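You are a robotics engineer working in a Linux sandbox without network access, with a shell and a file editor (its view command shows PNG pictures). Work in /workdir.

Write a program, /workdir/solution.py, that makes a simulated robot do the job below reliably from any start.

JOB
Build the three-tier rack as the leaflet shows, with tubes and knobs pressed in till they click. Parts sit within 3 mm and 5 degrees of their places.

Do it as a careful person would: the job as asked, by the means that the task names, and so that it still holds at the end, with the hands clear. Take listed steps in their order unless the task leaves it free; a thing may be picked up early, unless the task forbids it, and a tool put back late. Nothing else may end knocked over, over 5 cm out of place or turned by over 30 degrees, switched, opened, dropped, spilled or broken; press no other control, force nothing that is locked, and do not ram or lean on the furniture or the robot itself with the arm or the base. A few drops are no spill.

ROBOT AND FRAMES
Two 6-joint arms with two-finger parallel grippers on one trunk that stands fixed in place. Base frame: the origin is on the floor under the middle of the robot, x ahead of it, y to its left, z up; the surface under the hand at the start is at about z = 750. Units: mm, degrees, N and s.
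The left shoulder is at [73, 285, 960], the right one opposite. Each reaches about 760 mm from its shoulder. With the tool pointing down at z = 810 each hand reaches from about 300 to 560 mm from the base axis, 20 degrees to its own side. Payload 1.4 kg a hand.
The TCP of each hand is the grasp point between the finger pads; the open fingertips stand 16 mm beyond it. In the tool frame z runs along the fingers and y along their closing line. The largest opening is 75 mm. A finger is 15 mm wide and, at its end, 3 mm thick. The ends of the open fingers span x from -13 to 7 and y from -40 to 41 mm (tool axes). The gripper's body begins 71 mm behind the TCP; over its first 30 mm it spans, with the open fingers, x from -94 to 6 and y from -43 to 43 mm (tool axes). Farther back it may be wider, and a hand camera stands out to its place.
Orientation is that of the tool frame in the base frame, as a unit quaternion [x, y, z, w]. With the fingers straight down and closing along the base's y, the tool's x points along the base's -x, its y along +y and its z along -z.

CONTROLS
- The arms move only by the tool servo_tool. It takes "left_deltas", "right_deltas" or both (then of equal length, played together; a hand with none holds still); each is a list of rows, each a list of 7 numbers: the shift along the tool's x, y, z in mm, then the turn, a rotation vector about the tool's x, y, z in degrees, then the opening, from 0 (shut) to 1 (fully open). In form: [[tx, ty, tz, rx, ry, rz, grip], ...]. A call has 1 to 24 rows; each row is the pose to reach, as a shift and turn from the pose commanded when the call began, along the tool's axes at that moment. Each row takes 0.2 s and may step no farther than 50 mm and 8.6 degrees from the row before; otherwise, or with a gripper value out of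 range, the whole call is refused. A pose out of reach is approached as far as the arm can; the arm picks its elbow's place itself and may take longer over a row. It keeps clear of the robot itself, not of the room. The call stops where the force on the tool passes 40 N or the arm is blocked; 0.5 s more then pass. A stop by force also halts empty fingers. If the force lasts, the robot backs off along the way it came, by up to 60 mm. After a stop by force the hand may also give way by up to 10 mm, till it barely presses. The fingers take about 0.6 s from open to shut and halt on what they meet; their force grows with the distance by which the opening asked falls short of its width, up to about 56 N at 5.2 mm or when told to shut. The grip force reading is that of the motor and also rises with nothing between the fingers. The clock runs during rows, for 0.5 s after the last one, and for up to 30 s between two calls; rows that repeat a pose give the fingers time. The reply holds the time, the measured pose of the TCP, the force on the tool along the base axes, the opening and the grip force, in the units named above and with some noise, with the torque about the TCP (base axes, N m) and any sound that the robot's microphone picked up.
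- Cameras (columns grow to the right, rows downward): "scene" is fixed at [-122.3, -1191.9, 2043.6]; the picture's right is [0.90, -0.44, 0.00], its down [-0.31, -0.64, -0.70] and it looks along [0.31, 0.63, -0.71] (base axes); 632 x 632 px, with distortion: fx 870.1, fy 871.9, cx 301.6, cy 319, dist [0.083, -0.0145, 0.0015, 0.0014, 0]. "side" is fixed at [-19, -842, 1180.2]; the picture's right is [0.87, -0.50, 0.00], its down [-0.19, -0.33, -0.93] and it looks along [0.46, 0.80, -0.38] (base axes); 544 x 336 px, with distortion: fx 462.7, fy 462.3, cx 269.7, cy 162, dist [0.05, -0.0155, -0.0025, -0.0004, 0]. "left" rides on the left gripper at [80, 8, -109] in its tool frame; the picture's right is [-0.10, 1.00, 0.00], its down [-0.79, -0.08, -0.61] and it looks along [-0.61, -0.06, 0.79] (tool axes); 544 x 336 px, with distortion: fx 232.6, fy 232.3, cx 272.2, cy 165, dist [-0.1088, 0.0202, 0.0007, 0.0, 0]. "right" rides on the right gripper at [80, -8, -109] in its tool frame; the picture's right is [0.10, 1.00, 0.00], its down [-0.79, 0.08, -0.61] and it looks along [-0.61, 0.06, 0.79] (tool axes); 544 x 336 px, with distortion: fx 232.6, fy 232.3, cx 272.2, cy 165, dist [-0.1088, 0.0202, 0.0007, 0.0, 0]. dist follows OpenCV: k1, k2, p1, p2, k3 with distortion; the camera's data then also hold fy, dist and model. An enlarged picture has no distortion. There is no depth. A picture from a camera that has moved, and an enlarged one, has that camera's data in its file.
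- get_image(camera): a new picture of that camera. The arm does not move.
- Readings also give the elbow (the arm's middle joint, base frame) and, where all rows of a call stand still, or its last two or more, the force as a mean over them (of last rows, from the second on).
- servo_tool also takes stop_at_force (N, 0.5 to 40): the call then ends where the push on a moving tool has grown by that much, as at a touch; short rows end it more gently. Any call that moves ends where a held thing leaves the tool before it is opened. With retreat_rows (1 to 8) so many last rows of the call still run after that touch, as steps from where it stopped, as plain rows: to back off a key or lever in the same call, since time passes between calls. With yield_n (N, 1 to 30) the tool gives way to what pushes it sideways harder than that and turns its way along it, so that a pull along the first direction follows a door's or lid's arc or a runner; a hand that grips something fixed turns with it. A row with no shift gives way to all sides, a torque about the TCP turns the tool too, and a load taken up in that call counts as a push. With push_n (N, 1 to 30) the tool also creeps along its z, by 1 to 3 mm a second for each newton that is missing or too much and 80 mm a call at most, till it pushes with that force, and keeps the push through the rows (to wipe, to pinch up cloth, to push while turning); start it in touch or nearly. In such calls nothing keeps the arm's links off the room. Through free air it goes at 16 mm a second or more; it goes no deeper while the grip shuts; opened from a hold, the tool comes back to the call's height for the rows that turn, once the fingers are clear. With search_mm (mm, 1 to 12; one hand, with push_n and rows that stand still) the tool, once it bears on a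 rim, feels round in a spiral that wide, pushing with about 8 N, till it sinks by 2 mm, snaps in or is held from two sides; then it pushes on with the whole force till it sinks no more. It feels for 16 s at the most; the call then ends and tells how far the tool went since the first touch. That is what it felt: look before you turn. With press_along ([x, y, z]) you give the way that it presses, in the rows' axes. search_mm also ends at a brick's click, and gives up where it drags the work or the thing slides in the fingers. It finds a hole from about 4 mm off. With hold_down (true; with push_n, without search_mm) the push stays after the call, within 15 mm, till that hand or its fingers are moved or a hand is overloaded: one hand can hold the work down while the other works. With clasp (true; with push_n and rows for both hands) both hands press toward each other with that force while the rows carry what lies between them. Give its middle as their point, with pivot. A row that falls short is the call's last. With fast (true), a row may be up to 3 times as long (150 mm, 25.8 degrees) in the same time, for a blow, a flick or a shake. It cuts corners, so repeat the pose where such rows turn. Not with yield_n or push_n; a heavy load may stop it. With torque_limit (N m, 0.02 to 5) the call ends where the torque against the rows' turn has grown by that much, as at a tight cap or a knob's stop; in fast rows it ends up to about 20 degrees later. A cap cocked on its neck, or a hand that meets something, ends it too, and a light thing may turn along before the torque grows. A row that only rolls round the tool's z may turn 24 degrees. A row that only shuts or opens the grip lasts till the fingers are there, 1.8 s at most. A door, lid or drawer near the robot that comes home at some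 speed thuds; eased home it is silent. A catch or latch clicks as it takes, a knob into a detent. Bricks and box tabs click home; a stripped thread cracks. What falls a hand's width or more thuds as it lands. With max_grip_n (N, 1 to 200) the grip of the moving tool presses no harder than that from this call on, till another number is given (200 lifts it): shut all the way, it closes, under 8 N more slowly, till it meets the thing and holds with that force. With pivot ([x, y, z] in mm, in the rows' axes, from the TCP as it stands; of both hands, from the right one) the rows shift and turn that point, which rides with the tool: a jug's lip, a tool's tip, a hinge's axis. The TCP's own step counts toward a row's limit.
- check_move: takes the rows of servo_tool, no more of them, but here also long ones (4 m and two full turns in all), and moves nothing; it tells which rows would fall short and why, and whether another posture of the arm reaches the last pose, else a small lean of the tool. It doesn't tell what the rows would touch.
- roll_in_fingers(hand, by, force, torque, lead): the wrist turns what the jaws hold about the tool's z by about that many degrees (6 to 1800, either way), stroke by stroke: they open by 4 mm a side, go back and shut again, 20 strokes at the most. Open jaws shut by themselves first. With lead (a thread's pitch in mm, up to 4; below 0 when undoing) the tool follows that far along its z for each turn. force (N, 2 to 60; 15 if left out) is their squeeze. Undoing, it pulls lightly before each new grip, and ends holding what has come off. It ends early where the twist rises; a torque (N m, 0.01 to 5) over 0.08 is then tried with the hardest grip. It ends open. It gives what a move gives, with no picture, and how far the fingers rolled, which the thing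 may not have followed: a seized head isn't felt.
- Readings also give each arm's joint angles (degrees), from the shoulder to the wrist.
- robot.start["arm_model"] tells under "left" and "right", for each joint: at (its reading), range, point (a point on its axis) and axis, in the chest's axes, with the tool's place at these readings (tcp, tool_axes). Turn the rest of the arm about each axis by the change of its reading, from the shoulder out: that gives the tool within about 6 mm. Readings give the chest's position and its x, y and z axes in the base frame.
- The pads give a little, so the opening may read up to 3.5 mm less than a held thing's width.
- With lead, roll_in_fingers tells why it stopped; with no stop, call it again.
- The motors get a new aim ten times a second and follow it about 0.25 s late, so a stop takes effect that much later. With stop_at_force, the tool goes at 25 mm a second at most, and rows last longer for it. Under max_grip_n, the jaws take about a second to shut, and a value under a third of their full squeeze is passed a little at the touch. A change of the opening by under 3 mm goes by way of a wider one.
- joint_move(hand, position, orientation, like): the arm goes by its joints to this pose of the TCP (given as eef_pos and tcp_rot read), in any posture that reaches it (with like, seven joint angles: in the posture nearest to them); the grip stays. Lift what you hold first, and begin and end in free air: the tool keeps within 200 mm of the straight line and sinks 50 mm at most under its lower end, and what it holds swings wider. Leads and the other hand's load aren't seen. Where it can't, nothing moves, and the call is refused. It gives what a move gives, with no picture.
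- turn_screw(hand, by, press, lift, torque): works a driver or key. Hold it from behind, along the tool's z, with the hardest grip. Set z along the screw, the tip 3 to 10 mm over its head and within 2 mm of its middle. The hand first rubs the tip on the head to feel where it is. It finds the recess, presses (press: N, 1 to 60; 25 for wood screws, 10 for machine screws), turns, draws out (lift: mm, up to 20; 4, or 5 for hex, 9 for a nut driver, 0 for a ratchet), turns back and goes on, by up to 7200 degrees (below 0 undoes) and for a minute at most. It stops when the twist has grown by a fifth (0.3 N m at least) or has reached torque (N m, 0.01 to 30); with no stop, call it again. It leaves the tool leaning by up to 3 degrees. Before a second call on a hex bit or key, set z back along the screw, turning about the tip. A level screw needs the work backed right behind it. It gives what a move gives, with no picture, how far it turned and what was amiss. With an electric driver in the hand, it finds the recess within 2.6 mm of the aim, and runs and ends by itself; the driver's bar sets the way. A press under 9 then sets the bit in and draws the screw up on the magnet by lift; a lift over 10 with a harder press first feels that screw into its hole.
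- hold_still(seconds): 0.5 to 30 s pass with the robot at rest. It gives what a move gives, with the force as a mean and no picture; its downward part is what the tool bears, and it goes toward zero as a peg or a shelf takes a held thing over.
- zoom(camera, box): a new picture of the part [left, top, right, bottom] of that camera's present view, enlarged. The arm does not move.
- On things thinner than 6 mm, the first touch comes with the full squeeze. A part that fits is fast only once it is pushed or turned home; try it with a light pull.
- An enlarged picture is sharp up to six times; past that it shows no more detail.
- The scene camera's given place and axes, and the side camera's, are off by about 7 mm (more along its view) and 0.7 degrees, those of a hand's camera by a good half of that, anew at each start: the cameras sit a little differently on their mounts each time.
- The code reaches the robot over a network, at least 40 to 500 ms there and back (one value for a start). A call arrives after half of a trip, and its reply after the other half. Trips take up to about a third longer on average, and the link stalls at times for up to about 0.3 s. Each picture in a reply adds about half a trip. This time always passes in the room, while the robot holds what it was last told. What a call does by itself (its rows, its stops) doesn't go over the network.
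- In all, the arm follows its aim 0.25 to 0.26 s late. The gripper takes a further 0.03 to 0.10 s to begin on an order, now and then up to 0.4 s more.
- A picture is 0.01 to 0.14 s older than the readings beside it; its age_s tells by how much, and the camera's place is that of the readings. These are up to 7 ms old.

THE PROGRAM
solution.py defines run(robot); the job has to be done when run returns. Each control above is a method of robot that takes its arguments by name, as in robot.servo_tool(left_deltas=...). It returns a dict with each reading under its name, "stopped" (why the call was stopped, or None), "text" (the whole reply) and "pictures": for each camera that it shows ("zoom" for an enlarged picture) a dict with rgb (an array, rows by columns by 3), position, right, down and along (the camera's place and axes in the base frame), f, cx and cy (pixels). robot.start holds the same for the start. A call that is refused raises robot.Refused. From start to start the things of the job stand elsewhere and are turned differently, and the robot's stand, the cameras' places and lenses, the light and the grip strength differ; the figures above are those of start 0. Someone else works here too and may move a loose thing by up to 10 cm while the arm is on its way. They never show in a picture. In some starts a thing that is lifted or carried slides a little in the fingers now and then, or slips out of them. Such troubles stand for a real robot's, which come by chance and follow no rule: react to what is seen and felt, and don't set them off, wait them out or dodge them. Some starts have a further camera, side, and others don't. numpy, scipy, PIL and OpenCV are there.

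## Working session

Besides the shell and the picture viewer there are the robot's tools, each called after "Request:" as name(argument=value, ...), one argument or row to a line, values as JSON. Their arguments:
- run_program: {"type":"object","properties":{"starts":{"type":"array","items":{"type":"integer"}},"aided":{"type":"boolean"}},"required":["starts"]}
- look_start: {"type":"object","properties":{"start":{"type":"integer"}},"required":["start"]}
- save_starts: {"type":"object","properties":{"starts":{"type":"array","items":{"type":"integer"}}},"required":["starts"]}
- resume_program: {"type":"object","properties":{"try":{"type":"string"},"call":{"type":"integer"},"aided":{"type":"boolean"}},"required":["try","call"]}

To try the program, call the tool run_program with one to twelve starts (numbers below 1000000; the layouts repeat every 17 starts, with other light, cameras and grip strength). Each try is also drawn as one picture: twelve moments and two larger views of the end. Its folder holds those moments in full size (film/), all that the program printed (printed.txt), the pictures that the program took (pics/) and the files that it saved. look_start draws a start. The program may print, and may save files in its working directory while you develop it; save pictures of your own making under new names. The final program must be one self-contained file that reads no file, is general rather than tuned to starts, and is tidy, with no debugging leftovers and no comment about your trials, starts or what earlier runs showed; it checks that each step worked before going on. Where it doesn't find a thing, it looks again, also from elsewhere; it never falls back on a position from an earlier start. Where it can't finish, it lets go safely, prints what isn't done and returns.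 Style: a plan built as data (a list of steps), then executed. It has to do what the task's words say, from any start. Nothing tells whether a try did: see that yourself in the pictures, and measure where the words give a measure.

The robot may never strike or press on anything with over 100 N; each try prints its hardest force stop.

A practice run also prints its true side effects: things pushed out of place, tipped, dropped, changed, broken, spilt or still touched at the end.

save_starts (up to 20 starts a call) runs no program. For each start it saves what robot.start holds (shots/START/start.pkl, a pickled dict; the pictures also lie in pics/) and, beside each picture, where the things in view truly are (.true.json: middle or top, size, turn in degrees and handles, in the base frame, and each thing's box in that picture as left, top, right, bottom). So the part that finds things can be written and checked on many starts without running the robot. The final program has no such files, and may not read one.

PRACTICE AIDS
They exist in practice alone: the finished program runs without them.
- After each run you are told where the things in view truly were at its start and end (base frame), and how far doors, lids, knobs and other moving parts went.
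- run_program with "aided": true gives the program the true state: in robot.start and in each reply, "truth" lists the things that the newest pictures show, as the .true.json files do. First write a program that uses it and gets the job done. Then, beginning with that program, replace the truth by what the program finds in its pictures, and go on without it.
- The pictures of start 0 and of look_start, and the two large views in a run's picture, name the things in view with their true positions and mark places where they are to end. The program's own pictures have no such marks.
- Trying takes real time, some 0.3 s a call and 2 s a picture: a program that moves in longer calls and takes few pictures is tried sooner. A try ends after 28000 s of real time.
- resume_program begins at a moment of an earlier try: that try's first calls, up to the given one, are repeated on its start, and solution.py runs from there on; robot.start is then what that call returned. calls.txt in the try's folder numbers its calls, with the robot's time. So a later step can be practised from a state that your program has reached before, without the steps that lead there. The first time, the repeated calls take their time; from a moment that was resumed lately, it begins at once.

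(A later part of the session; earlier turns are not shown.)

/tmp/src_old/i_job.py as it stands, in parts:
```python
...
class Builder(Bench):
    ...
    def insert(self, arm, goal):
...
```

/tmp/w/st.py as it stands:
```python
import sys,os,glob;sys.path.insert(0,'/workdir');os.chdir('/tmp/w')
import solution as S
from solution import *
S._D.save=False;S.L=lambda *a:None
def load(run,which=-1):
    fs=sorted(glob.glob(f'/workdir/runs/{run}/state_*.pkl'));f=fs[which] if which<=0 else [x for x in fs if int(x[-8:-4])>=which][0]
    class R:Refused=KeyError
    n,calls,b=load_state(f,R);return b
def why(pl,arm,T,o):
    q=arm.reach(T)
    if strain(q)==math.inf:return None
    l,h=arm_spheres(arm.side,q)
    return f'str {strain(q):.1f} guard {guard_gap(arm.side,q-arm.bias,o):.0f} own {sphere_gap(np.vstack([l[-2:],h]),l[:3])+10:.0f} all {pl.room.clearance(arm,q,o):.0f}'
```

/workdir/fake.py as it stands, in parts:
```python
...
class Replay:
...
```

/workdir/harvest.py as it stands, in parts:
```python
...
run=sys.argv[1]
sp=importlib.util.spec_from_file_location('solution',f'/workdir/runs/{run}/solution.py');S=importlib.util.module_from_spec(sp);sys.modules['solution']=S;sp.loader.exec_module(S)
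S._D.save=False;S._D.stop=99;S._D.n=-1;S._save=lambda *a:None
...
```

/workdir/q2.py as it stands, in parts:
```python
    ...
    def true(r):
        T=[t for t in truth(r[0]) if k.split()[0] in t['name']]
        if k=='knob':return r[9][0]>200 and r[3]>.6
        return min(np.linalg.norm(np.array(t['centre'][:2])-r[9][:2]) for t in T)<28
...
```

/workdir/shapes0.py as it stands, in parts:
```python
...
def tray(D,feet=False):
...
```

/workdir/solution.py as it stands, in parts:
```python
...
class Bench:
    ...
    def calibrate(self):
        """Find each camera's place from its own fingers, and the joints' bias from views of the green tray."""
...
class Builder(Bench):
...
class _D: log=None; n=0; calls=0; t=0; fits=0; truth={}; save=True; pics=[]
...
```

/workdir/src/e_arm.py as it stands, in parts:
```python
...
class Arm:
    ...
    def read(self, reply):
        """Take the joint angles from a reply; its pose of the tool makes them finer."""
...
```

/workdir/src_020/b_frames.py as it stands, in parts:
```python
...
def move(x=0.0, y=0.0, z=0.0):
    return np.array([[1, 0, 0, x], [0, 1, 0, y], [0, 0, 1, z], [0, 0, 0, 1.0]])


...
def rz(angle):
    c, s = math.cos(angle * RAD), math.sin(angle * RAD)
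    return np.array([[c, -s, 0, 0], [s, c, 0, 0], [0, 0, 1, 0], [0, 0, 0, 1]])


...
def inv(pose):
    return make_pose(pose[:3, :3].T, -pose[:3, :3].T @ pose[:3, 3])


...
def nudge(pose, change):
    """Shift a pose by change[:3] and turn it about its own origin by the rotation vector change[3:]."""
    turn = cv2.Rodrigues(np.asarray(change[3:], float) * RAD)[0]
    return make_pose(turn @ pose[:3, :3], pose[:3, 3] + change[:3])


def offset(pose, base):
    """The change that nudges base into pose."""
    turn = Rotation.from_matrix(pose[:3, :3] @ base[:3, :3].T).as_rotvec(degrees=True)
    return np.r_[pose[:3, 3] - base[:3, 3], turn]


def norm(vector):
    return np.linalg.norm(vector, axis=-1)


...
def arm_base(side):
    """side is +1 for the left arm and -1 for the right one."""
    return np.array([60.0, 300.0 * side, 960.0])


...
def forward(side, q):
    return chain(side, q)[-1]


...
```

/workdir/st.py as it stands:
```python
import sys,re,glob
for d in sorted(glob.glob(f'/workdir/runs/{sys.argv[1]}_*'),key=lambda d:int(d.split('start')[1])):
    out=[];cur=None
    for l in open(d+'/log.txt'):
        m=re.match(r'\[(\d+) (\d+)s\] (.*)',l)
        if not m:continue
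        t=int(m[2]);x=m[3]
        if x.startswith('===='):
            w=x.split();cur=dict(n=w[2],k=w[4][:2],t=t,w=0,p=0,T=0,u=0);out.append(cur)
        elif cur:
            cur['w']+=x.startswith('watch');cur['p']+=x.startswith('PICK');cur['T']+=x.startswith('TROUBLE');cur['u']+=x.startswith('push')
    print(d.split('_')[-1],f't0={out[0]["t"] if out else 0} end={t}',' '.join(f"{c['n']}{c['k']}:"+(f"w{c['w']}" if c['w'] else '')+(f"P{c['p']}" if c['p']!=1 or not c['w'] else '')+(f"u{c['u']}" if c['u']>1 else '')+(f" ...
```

```bash
cd /workdir; cat > /tmp/w/cal.py <<'E'
import glob,re,json,numpy as np,sys
np.set_printoptions(precision=0,suppress=True,sign=' ')
for d in sorted(sum([glob.glob(f'/workdir/runs/{a}_*') for a in sys.argv[1:]],[])):
    n=int(d.split('start')[1])%17
    T=json.load(open(f'/workdir/shots/{n}/pics/000_scene.true.json'))['things'];out=[]
    try:txt=open(d+'/log.txt').read()
    except:continue
    for name,key in (('green','green tray'),('divider','divider'),('tube','tube'),('pink','pink tray'),('cream','cream tray')):
        P=[[float(x) for x in m.split()] for m in re.findall(r'part '+key+r' \[(.*?)\]',txt)]
        if P:out.append(name[:2]+str(np.mean(P,0)-np.mean([t['centre'] for t in T if name in t['name']],0)))
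    b=re.findall(r'bias \[.*?\] (\[.*?\]) (\[.*?\])',txt)[-1]
    print(d[-11:],n,*out,'R',b[0].split(',')[3],'worst',max(float(x) for x in b[1][1:-1].split()))
E
python3 /tmp/w/cal.py 016 017 018 021
```

```text
/016_start2 2 gr[-5. -6.  0.] di[-20.  -4.  -2.] tu[-16.  -6.  -2.] pi[-1. -4.  1.] cr[-4. -4. -1.] R  4.3 worst 15.4
/016_start3 3 gr[ 6.  8.  0.] di[10.  4. -1.] tu[12.  7. -2.] pi[-5. 12. -4.] cr[ 3.  5.  1.] R  -2.7 worst 3.5
/016_start4 4 gr[ 0.  2.  0.] di[-1. -2. -1.] tu[ 0. -1. -1.] pi[-3.  9. -2.] cr[ 2. -0.  0.] R  -0.1 worst 2.6
/016_start6 6 gr[ 0. -2.  0.] di[-3. -5. -3.] tu[-4. -4.  1.] pi[-1.  1.  0.] cr[-4. -1.  1.] R  0.0 worst 2.4
/016_start7 7 gr[ 1.  1.  0.] di[ 1. -3. -0.] tu[ 1. -2.  1.] pi[-4.  1. -1.] cr[ 1. -3. -0.] R  -0.6 worst 2.6
/016_start8 8 gr[ 1.  6.  0.] di[ 0.  1. -0.] tu[ 0.  3.  1.] pi[-6.  6. -2.] cr[-6.  6. -0.] R  -1.2 worst 2.9
017_start17 0 gr[-2. -1.  0.] di[-6. -3. -1.] tu[-5. -4.  1.] pi[ 0. -4.  0.] cr[ 1. -3.  1.] R  1.5 worst 2.3
017_start20 3 gr[ 6.  8.  0.] di[12.  5. -2.] tu[ 12.   8.   0.] pi[-4. 14. -2.] cr[ 2.  6.  0.] R  -2.7 worst 3.0
017_start22 5 gr[-11.   6.   0.] di[-11.   3.  -1.] tu[-9.  6.  1.] pi[-17.   8.  -1.] cr[-17.   7.   0.] R  1.3 worst 5.3
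017_start26 9 gr[  4.  11.   0.] di[ 9.  4. -2.] tu[ 9.  8.  1.] pi[-6. 11. -4.] cr[-8.  8.  1.] R  -3.0 worst 2.4
017_start27 10 gr[-5.  4.  0.] di[-6.  1. -1.] tu[-5.  2. -0.] pi[-9.  6. -1.] cr[-4.  0. -0.] R  0.6 worst 3.9
017_start29 12 gr[ 5.  2.  0.] di[ 3. -1. -1.] tu[ 6.  1. -0.] pi[ 3.  4. -1.] cr[ 3.  3. -0.] R  -1.7 worst 2.8
018_start18 1 gr[-3. 11.  0.] di[-2.  2. -1.] tu[ 2.  9. -2.] pi[-12.  14.  -2.] cr[-12.   9.   0.] R  -1.2 worst 3.4
018_start19 2 gr[-6. -5.  0.] di[-20.  -4.  -2.] tu[-19.  -6.   0.] pi[-1. -5.  2.] cr[-5. -3.  1.] R  4.4 worst 12.0
018_start21 4 gr[-0.  2.  0.] di[-2.  2. -1.] tu[-1.  1.  1.] pi[-4.  7. -1.] cr[-0.  0.  0.] R  0.1 worst 2.0
018_start23 6 gr[ 1. -3.  0.] di[-4. -5. -2.] tu[-51. -10.  -0.] pi[-0.  1.  0.] cr[ 2. -6. -1.] R  -0.1 worst 1.8
018_start24 7 gr[ 2.  1.  0.] di[ 2. -4. -1.] tu[ 2. -3. -0.] pi[-3.  3. -4.] cr[ 2. -3.  0.] R  -0.6 worst 2.3
018_start25 8 gr[ 1.  6.  0.] di[ 1.  2. -0.] tu[ 3.  4. -0.] pi[-6.  6. -2.] cr[-0.  1.  0.] R  -1.2 worst 2.3
018_start28 11 gr[-18.  -2.   0.] di[-24.  -3.  -3.] tu[-22.  -6.  -0.] pi[-17.  -2.  -2.] cr[-12.  -3.   1.] R  4.9 worst 10.3
018_start31 14 gr[-4. -8.  0.] di[-14.  -8.  -1.] tu[-14. -11.   1.] pi[ 3. -6.  1.] cr[ 0. -4.  0.] R  3.0 worst 2.5
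018_start32 15 gr[-8.  5.  0.] di[-10.   1.  -2.] tu[-10.   3.  -0.] pi[-12.  12.   0.] cr[-15.   5.  -1.] R  1.1 worst 2.1
018_start33 16 gr[-4.  3.  0.] di[-4.  1. -1.] tu[-3.  2.  1.] pi[-5.  8. -0.] cr[-9.  4. -0.] R  0.4 worst 2.5
021_start18 1 gr[-3. 11.  0.] di[-2.  3. -1.] tu[ 2. 10. -2.] pi[-12.  14.  -2.] cr[-12.   8.  -0.] R  -1.2 worst 3.6
021_start19 2 gr[-6. -5.  0.] di[-21.  -5.  -2.] tu[-18.  -7.  -1.] pi[-1. -5.  3.] cr[-5. -4.  0.] R  4.6 worst 15.0
021_start21 4 gr[-0.  3.  0.] di[-2.  2. -1.] tu[-1.  1.  1.] pi[-4.  7. -1.] cr[-1.  0.  0.] R  0.1 worst 1.9
021_start23 6 gr[ 1. -3.  0.] di[-4. -4. -2.] tu[-5. -5. -0.] pi[-0.  1.  0.] cr[ 2. -6. -1.] R  -0.1 worst 1.9
021_start24 7 gr[ 2.  1.  0.] di[ 2. -4. -1.] tu[ 1. -4.  1.] pi[-3.  3. -4.] cr[ 2. -3.  0.] R  -0.6 worst 2.7
021_start25 8 gr[ 1.  6.  0.] di[ 1.  2. -1.] tu[ 2.  4. -0.] pi[-6.  7. -2.] cr[-0.  2.  1.] R  -1.2 worst 2.4
```

```bash
cd /workdir; cat fake.py | head -40; ls -la runs/01[678]_*/rec.pkl runs/021*/rec.pkl 2>/dev/null | awk '{print $5,$9}' | tr '\n' ' '; ls runs/016_start2 | grep -v "^f[0-9]\|state"; head -c 1500 runs/016_start2/calls.txt | cut -c1-200; cat runs/016_start2/pics/005*.json | head -30 | tr -d ' \n'; ls runs/016_start2/pics | head -12
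```

```text
"""kinematic stand-in / replay for offline tests"""
import pickle,cv2,numpy as np
def load(run):
    out=[];f=open(run+'/rec.pkl','rb')
    while True:
        try:n,kw,d=pickle.load(f)
        except EOFError:return out
        out.append((n,kw,d))
def dec(d):
    d=dict(d);d['pictures']={k:{**p,'rgb':cv2.imdecode(p['rgb'],-1)} for k,p in d['pictures'].items()};return d
class End(BaseException):pass
class Replay:
    Refused=KeyError
    def __init__(s,run,skip=False):s.rec=load(run);s.start=dec(s.rec[0][2]);s.i=0
    def __getattr__(s,name):
        def f(**kw):
            s.i+=1
            if s.i>=len(s.rec):raise End('end')
            n,k,d=s.rec[s.i]
            if n!=name:raise End(f'diverged at {s.i}: {name} vs {n}')
            return dec(d)
        return f
17507049 runs/016_start2/rec.pkl 18980585 runs/016_start3/rec.pkl 18285590 runs/016_start4/rec.pkl 28129776 runs/016_start6/rec.pkl 18807503 runs/016_start7/rec.pkl 27236669 runs/016_start8/rec.pkl 73390552 runs/018_start18/rec.pkl 123619407 runs/018_start19/rec.pkl 73174586 runs/018_start21/rec.pkl 84883481 runs/018_start23/rec.pkl 185681718 runs/018_start24/rec.pkl 92135200 runs/018_start25/rec.pkl 82865529 runs/018_start28/rec.pkl 86467946 runs/018_start31/rec.pkl 94785323 runs/018_start32/rec.pkl 98896587 runs/018_start33/rec.pkl 94224543 runs/021_start18/rec.pkl 100518215 runs/021_start19/rec.pkl 102355979 runs/021_start21/rec.pkl 372894129 runs/021_start23/rec.pkl 92013922 runs/021_start24/rec.pkl 92632829 runs/021_start25/rec.pkl calls.txt
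film.png
log.txt
map.png
printed.txt
rec.pkl
solution.py
1 0.1 s get_image
2 0.3 s get_image
3 1.2 s joint_move
4 3.2 s servo_tool
5 3.3 s get_image
6 4.6 s zoom
7 5.8 s joint_move
8 7.5 s servo_tool
9 7.6 s zoom
10 7.8 s zoom
11 10.5 s servo_tool
12 10.6 s zoom
13 13.2 s servo_tool
14 13.3 s zoom
15 15.7 s servo_tool
16 15.8 s zoom
17 19.2 s servo_tool
18 19.3 s zoom
19 22.1 s servo_tool
20 26.0 s servo_tool
21 26.1 s zoom
22 26.2 s zoom
23 28.9 s get_image
24 30.2 s zoom
25 33.4 s servo_tool
26 33.5 s zoom
27 36.1 s servo_tool
28 36.2 s zoom
29 39.4 s servo_tool
30 39.5 s zoom
31 42.2 s servo_tool
32 42.3 s zoom
33 45.1 s servo_tool
34 45.2 s zoom
35 50.1 s servo_tool
36 52.8 s servo_tool
37 52.9 s zoom
38 55.9 s servo_tool
39 56.0 s get_image
40 57.2 s zoom
41 57.4 s zoom
42 57.7 s zoom
43 58.2 s zoom
44 58.5 s zoom
45 58.8 s zoom
46 59.1 s zoom
47 59.4 s zoom
48 60.3 s zoom
49 60.6 s zoom
50 60.8 s zoom
51 61.0 s zoom
52 61.4 s zoom
53 61.6 s zoom
54 62.0 s zoom
55 62.2 s zoom
56 62.6 s zoom
57 65.4 s servo_tool
58 67.9 s servo_tool
59 67.9 s get_image
60 70.7 s zoom
61 71.1 s zoom
62 71.4 s zoom
63 71.7 s zoom
64 72.1 s zoom
65 72.6 s zoom
66 74.7 s servo_tool
67 74.8 s get_image
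68 76.8 s zoom
69 78.0 s zoom
70 78.3 s zoom
71 78.8 s zoom
72 79.1 s zoom
73 79.4 s zoom
74 82.0 s servo_tool
75 82.0 s get_image
76 86.0 s servo_tool
77 86.1 s get_image
78 88.3 s servo_tool
79 88.4 s get_image
80 91.0 s servo_tool
81 93.2 s servo_tool
82 93.3 s get_image
83 97.1 s zoom
84 100.2 s servo_tool
85 100.3 s get_image
86 102.9 s servo_toocat: 'runs/016_start2/pics/005*.json': No such file or directory
ls: cannot access 'runs/016_start2/pics': No such file or directory
```

```bash
cd /tmp/w; cat > ex.py <<'E'
import sys,pickle,importlib.util,glob,os;sys.path.insert(0,'/workdir')
import fake,numpy as np
def load(run):
    out=[];f=open(run+'/rec.pkl','rb')
    for i in range(90):out.append(pickle.load(f))
    return out
fake.load=load
res={}
for run in sorted(glob.glob('/workdir/runs/016_*')+glob.glob('/workdir/runs/018_*')+glob.glob('/workdir/runs/021_*')):
    if not os.path.exists(run+'/rec.pkl'):continue
    sp=importlib.util.spec_from_file_location('sol',run+'/solution.py');S=importlib.util.module_from_spec(sp);sp.loader.exec_module(S)
    S._D.save=False;S.L=lambda *a:None;keep=[]
    o=S.Bench.solve_bias
    def sb(s,sights,tray,o=o):
        r=o(s,sights,tray);keep[:]=[([(a.side,q,T) for a,q,T in sights],tray.pose,[a.mount for a in s.arms],[a.nominal_mount for a in s.arms])];return r
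    S.Bench.solve_bias=sb
    try:b=S.Builder(fake.Replay(run));b.calibrate();res[run[-11:].strip('/')]=keep[0];print(run[-11:],len(keep[0][0]),end='; ',flush=True)
    except BaseException as e:print(run[-11:],repr(e)[:60],end='; ')
pickle.dump(res,open('/workdir/sights.pkl','wb'))
E
time python3 ex.py
```

```text
/016_start2 12; /016_start3 12; /016_start4 12; /016_start6 12; /016_start7 12; /016_start8 12; 018_start18 12; 018_start19 12; 018_start21 12; 018_start23 12; 018_start24 12; 018_start25 12; 018_start28 12; 018_start31 12; 018_start32 12; 018_start33 12; 021_start18 KeyError('text'); 021_start19 KeyError('text'); 021_start21 KeyError('text'); 021_start23 KeyError('text'); 021_start24 KeyError('text'); 021_start25 KeyError('text'); 
real	1m45.619s
user	2m14.156s
sys	0m1.387s
```

```bash
cd /tmp/w; sed -i "s/    d=dict(d);d\['pictures'\]/    d=dict(d,text='');d['pictures']/" /workdir/fake.py; cat > cal2.py <<'E'
from st import *
import pickle,json
R=pickle.load(open('/workdir/sights.pkl','rb'));seen=set()
for name,(sights,tp,mounts,nom) in R.items():
    n=int(name.split('start')[1])%17
    if n in seen:continue
    seen.add(n)
    t=[t for t in json.load(open(f'/workdir/shots/{n}/pics/000_scene.true.json'))['things'] if 'green' in t['name']][0]
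    pose=move(*t['centre'][:2],796)@rz(t['yaw'])
    for side in (1,-1):
        ss=[(q,T) for s,q,T in sights if s==side];base=move(*arm_base(side))
        sig=np.r_[1.2,1,1,4,4,4,15,15,15,.4,.6,.01]
        def mis(x):
            F=nudge(base,x[6:])@inv(base);out=[]
            for q,T in ss:
                w=F@forward(side,q+x[:6])@T;tw=pose if w[:3,0]@pose[:3,0]>0 else pose@rz(180)
                o=offset(w,tw);out.append(np.r_[o[:3],4*o[3:]])
            return np.array(out)
        def res(u):
            m=mis(u*sig);m=m/(1+(norm(m)[:,None]/3)**2)**.3;return np.r_[m.ravel(),u]
        x=least_squares(res,np.zeros(12)).x*sig;F=nudge(base,x[6:])@inv(base)
        e=[offset(F@forward(side,q+x[:6]),forward(side,q)) for q,_ in ss]
        print(n,side,x[:6],x[6:11],'mis',norm(mis(x)).round(0).astype(int),'tcp',np.mean(e,0)[:3])
E
python3 cal2.py | sed 's/  */ /g'
```

```text
2 1 [ 0.5 0.4 0.2 0.1 3.5 3. ] [-0.5 -4.2 0.7 0.1 -0.4] mis [ 1 2 2 2 2 2] tcp [-0.5 1.2 -1.1]
2 -1 [-0.3 -0.6 0.9 5.2 -1. 2.2] [21.2 -1.1 -9.3 -0.2 -0.4] mis [ 15 2 1 2 2 2] tcp [ 5.1 -17.9 -17.2]
3 1 [-0.3 0.1 -0. 1.3 0.7 -0.3] [ 1.5 -1.6 -2.2 0.1 -0.2] mis [ 1 1 1 2 3 1] tcp [ 1.3 5. -3.4]
3 -1 [-0.7 0.4 0.2 -2.9 -2.6 -4. ] [-11.3 -2.1 1.2 -0.3 -0.5] mis [ 1 1 1 2 3 1] tcp [-1.8 4.1 0.8]
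4 1 [ 0.2 0.2 0.4 0.2 0.7 2.5] [ 0.6 3.4 -0. 0.1 -0.1] mis [ 2 1 2 2 2 2] tcp [-1.9 3.6 -3.4]
4 -1 [-0.4 0.1 0.1 -0.2 -2.3 0.8] [ 1.5 -6.6 1.5 -0.5 0.3] mis [ 1 1 2 1 2 1] tcp [-0.9 -3. -3.5]
6 1 [ 0.3 -0.1 0.4 -0. -0.5 6.4] [ 2.1 8.2 0.1 0.2 -0. ] mis [ 1 2 2 1 2 2] tcp [-3.3 2.6 -1.8]
6 -1 [-0.2 0.2 0.7 -0.3 0.2 -0.2] [-0.8 0.4 2.6 -0.4 -0.3] mis [ 2 1 2 1 1 1] tcp [-0.7 -2.6 -2.8]
7 1 [-0.3 -0.4 0.4 0.2 -0.3 -0.3] [ 0.8 -0.6 1. 0.4 0.3] mis [ 2 2 3 1 2 2] tcp [-0.5 2.2 -2.2]
7 -1 [ 0.6 0.4 0.4 -0.9 1.1 -1.6] [-1.9 -1.1 1.9 -0.1 -0.4] mis [ 1 2 1 1 1 2] tcp [-0.7 0.2 -0.4]
8 1 [-0.2 0. 0.6 0.4 -0.9 -1.6] [ 3.6 3.3 1.3 -0.1 -0.1] mis [ 1 1 3 1 1 3] tcp [-0.2 5.1 -1.7]
8 -1 [ 0.1 0.1 0.2 -1.5 -0.8 4.6] [-3.7 -7.2 3.3 -0.3 0.1] mis [ 1 2 2 1 1 1] tcp [-3.8 0.6 1.2]
1 1 [-0.4 0. 0.5 2.2 -0.4 2.6] [ 8.8 -0.3 -2.8 0.3 -0.5] mis [ 2 1 2 1 3 1] tcp [-0.4 5. -6.5]
1 -1 [-0.5 0. 0. -1.5 -2.4 0.5] [-6.5 -6.8 2.6 -0.5 0.3] mis [ 1 2 3 3 1 2] tcp [-4.9 -0.5 -0.5]
11 1 [ 0.9 -0.3 0.1 3.1 1.8 0.4] [14.6 2.8 -2. 0.3 0.3] mis [ 1 2 2 1 1 1] tcp [ 4.2 10. -6.6]
11 -1 [-0.5 0.5 0.4 5.4 -1.3 1.6] [21.6 -2. -4.4 -0.6 -0.4] mis [ 10 2 3 2 2 0] tcp [ 2.6 -14.6 -13.2]
14 1 [-0.2 0.6 0.2 -0.6 0.8 -0.8] [-3.2 -2.3 0.9 0.1 -0.5] mis [ 1 2 1 1 1 1] tcp [-0.2 0.5 -0.8]
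14 -1 [ 0.6 -0.1 0.2 3.1 1.2 -4. ] [13.6 0.4 -0.5 -0.2 0.4] mis [ 1 2 1 1 1 1] tcp [ 4.3 -8.8 -8.1]
15 1 [-0.2 0.3 0.2 3.2 -1.3 -1. ] [14.8 4.6 -2.2 0.3 -0.1] mis [ 2 1 2 1 2 2] tcp [ 3. 10.5 -9. ]
15 -1 [-0.7 0. 0.7 0.8 0.1 2.8] [ 0.7 0.7 1.7 -0.4 -0.1] mis [ 1 1 2 1 1 1] tcp [-1.8 -6.2 -5. ]
16 1 [ 0. -0.3 0.9 0.9 0.6 -3.2] [ 5.3 -3.2 1.9 0.3 0.2] mis [ 2 1 2 1 1 2] tcp [ 1.6 3.9 -3.3]
16 -1 [-0.5 0.2 0.2 0.4 -1.5 -3.5] [ 1.8 -0.4 -0.3 -0.4 -0.4] mis [ 1 2 1 1 1 1] tcp [ 0.4 -3. -2.4]
```

```bash
cd /workdir && ls && wc -l src/* && cat dev.cfg && ls /tmp/w | head -30 && ls runs | tail -8
```

```text
__pycache__
an1.py
an2.py
an3.py
an4.py
armerr.pkl
b1.py
b2.py
b3.py
b4.py
b5.py
b6.py
bench.sh
build.sh
c1.py
c2.py
c3.py
c4.py
c5.py
c6.py
cal1.py
cal2.py
cal3.py
cal4.py
cases
cov1.py
cs.py
dev.cfg
dry.py
dryall.sh
dryref.pkl
e1.py
e2.py
e3.py
e4.py
e5.py
ed.py
fake.py
fu.py
geo.py
harvest.py
kin.py
kin0.py
lint.py
log.txt
mk.sh
mont.py
pics
pk.py
q1.py
q2.py
rp.py
runs
s1.py
s2.py
s3.py
s4.py
s5.py
shapes0.py
shots
sights.pkl
solution.py
src
src_017
src_018
src_020
st.py
start0
t1.py
top.py
tr.py
v
x1.py
x2.py
x3.py
xlib.py
    28 src/a_head.py
   127 src/b_frames.py
   213 src/c_shapes.py
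   137 src/c_tkinds.py
   393 src/d_vision.py
   281 src/e_arm.py
   138 src/f_room.py
   395 src/g_bench.py
   242 src/h_plan.py
   151 src/i_fitting.py
   278 src/j_job.py
   128 src/z_dev.py
  2511 total
stop=99
a.png
a.txt
a1.py
b.png
b.txt
b2.py
b3.py
b4.py
b5.py
blocked.py
body.py
c.py
cal.py
cal2.py
d1.py
d2.py
e.py
ex.py
k.py
k2.py
log.txt
map.png
o.png
r1.py
rec.pkl
rr.py
s1.py
st.py
sync.py
sync2.py
019_start0
020_start0
021_start18
021_start19
021_start21
021_start23
021_start24
021_start25
```

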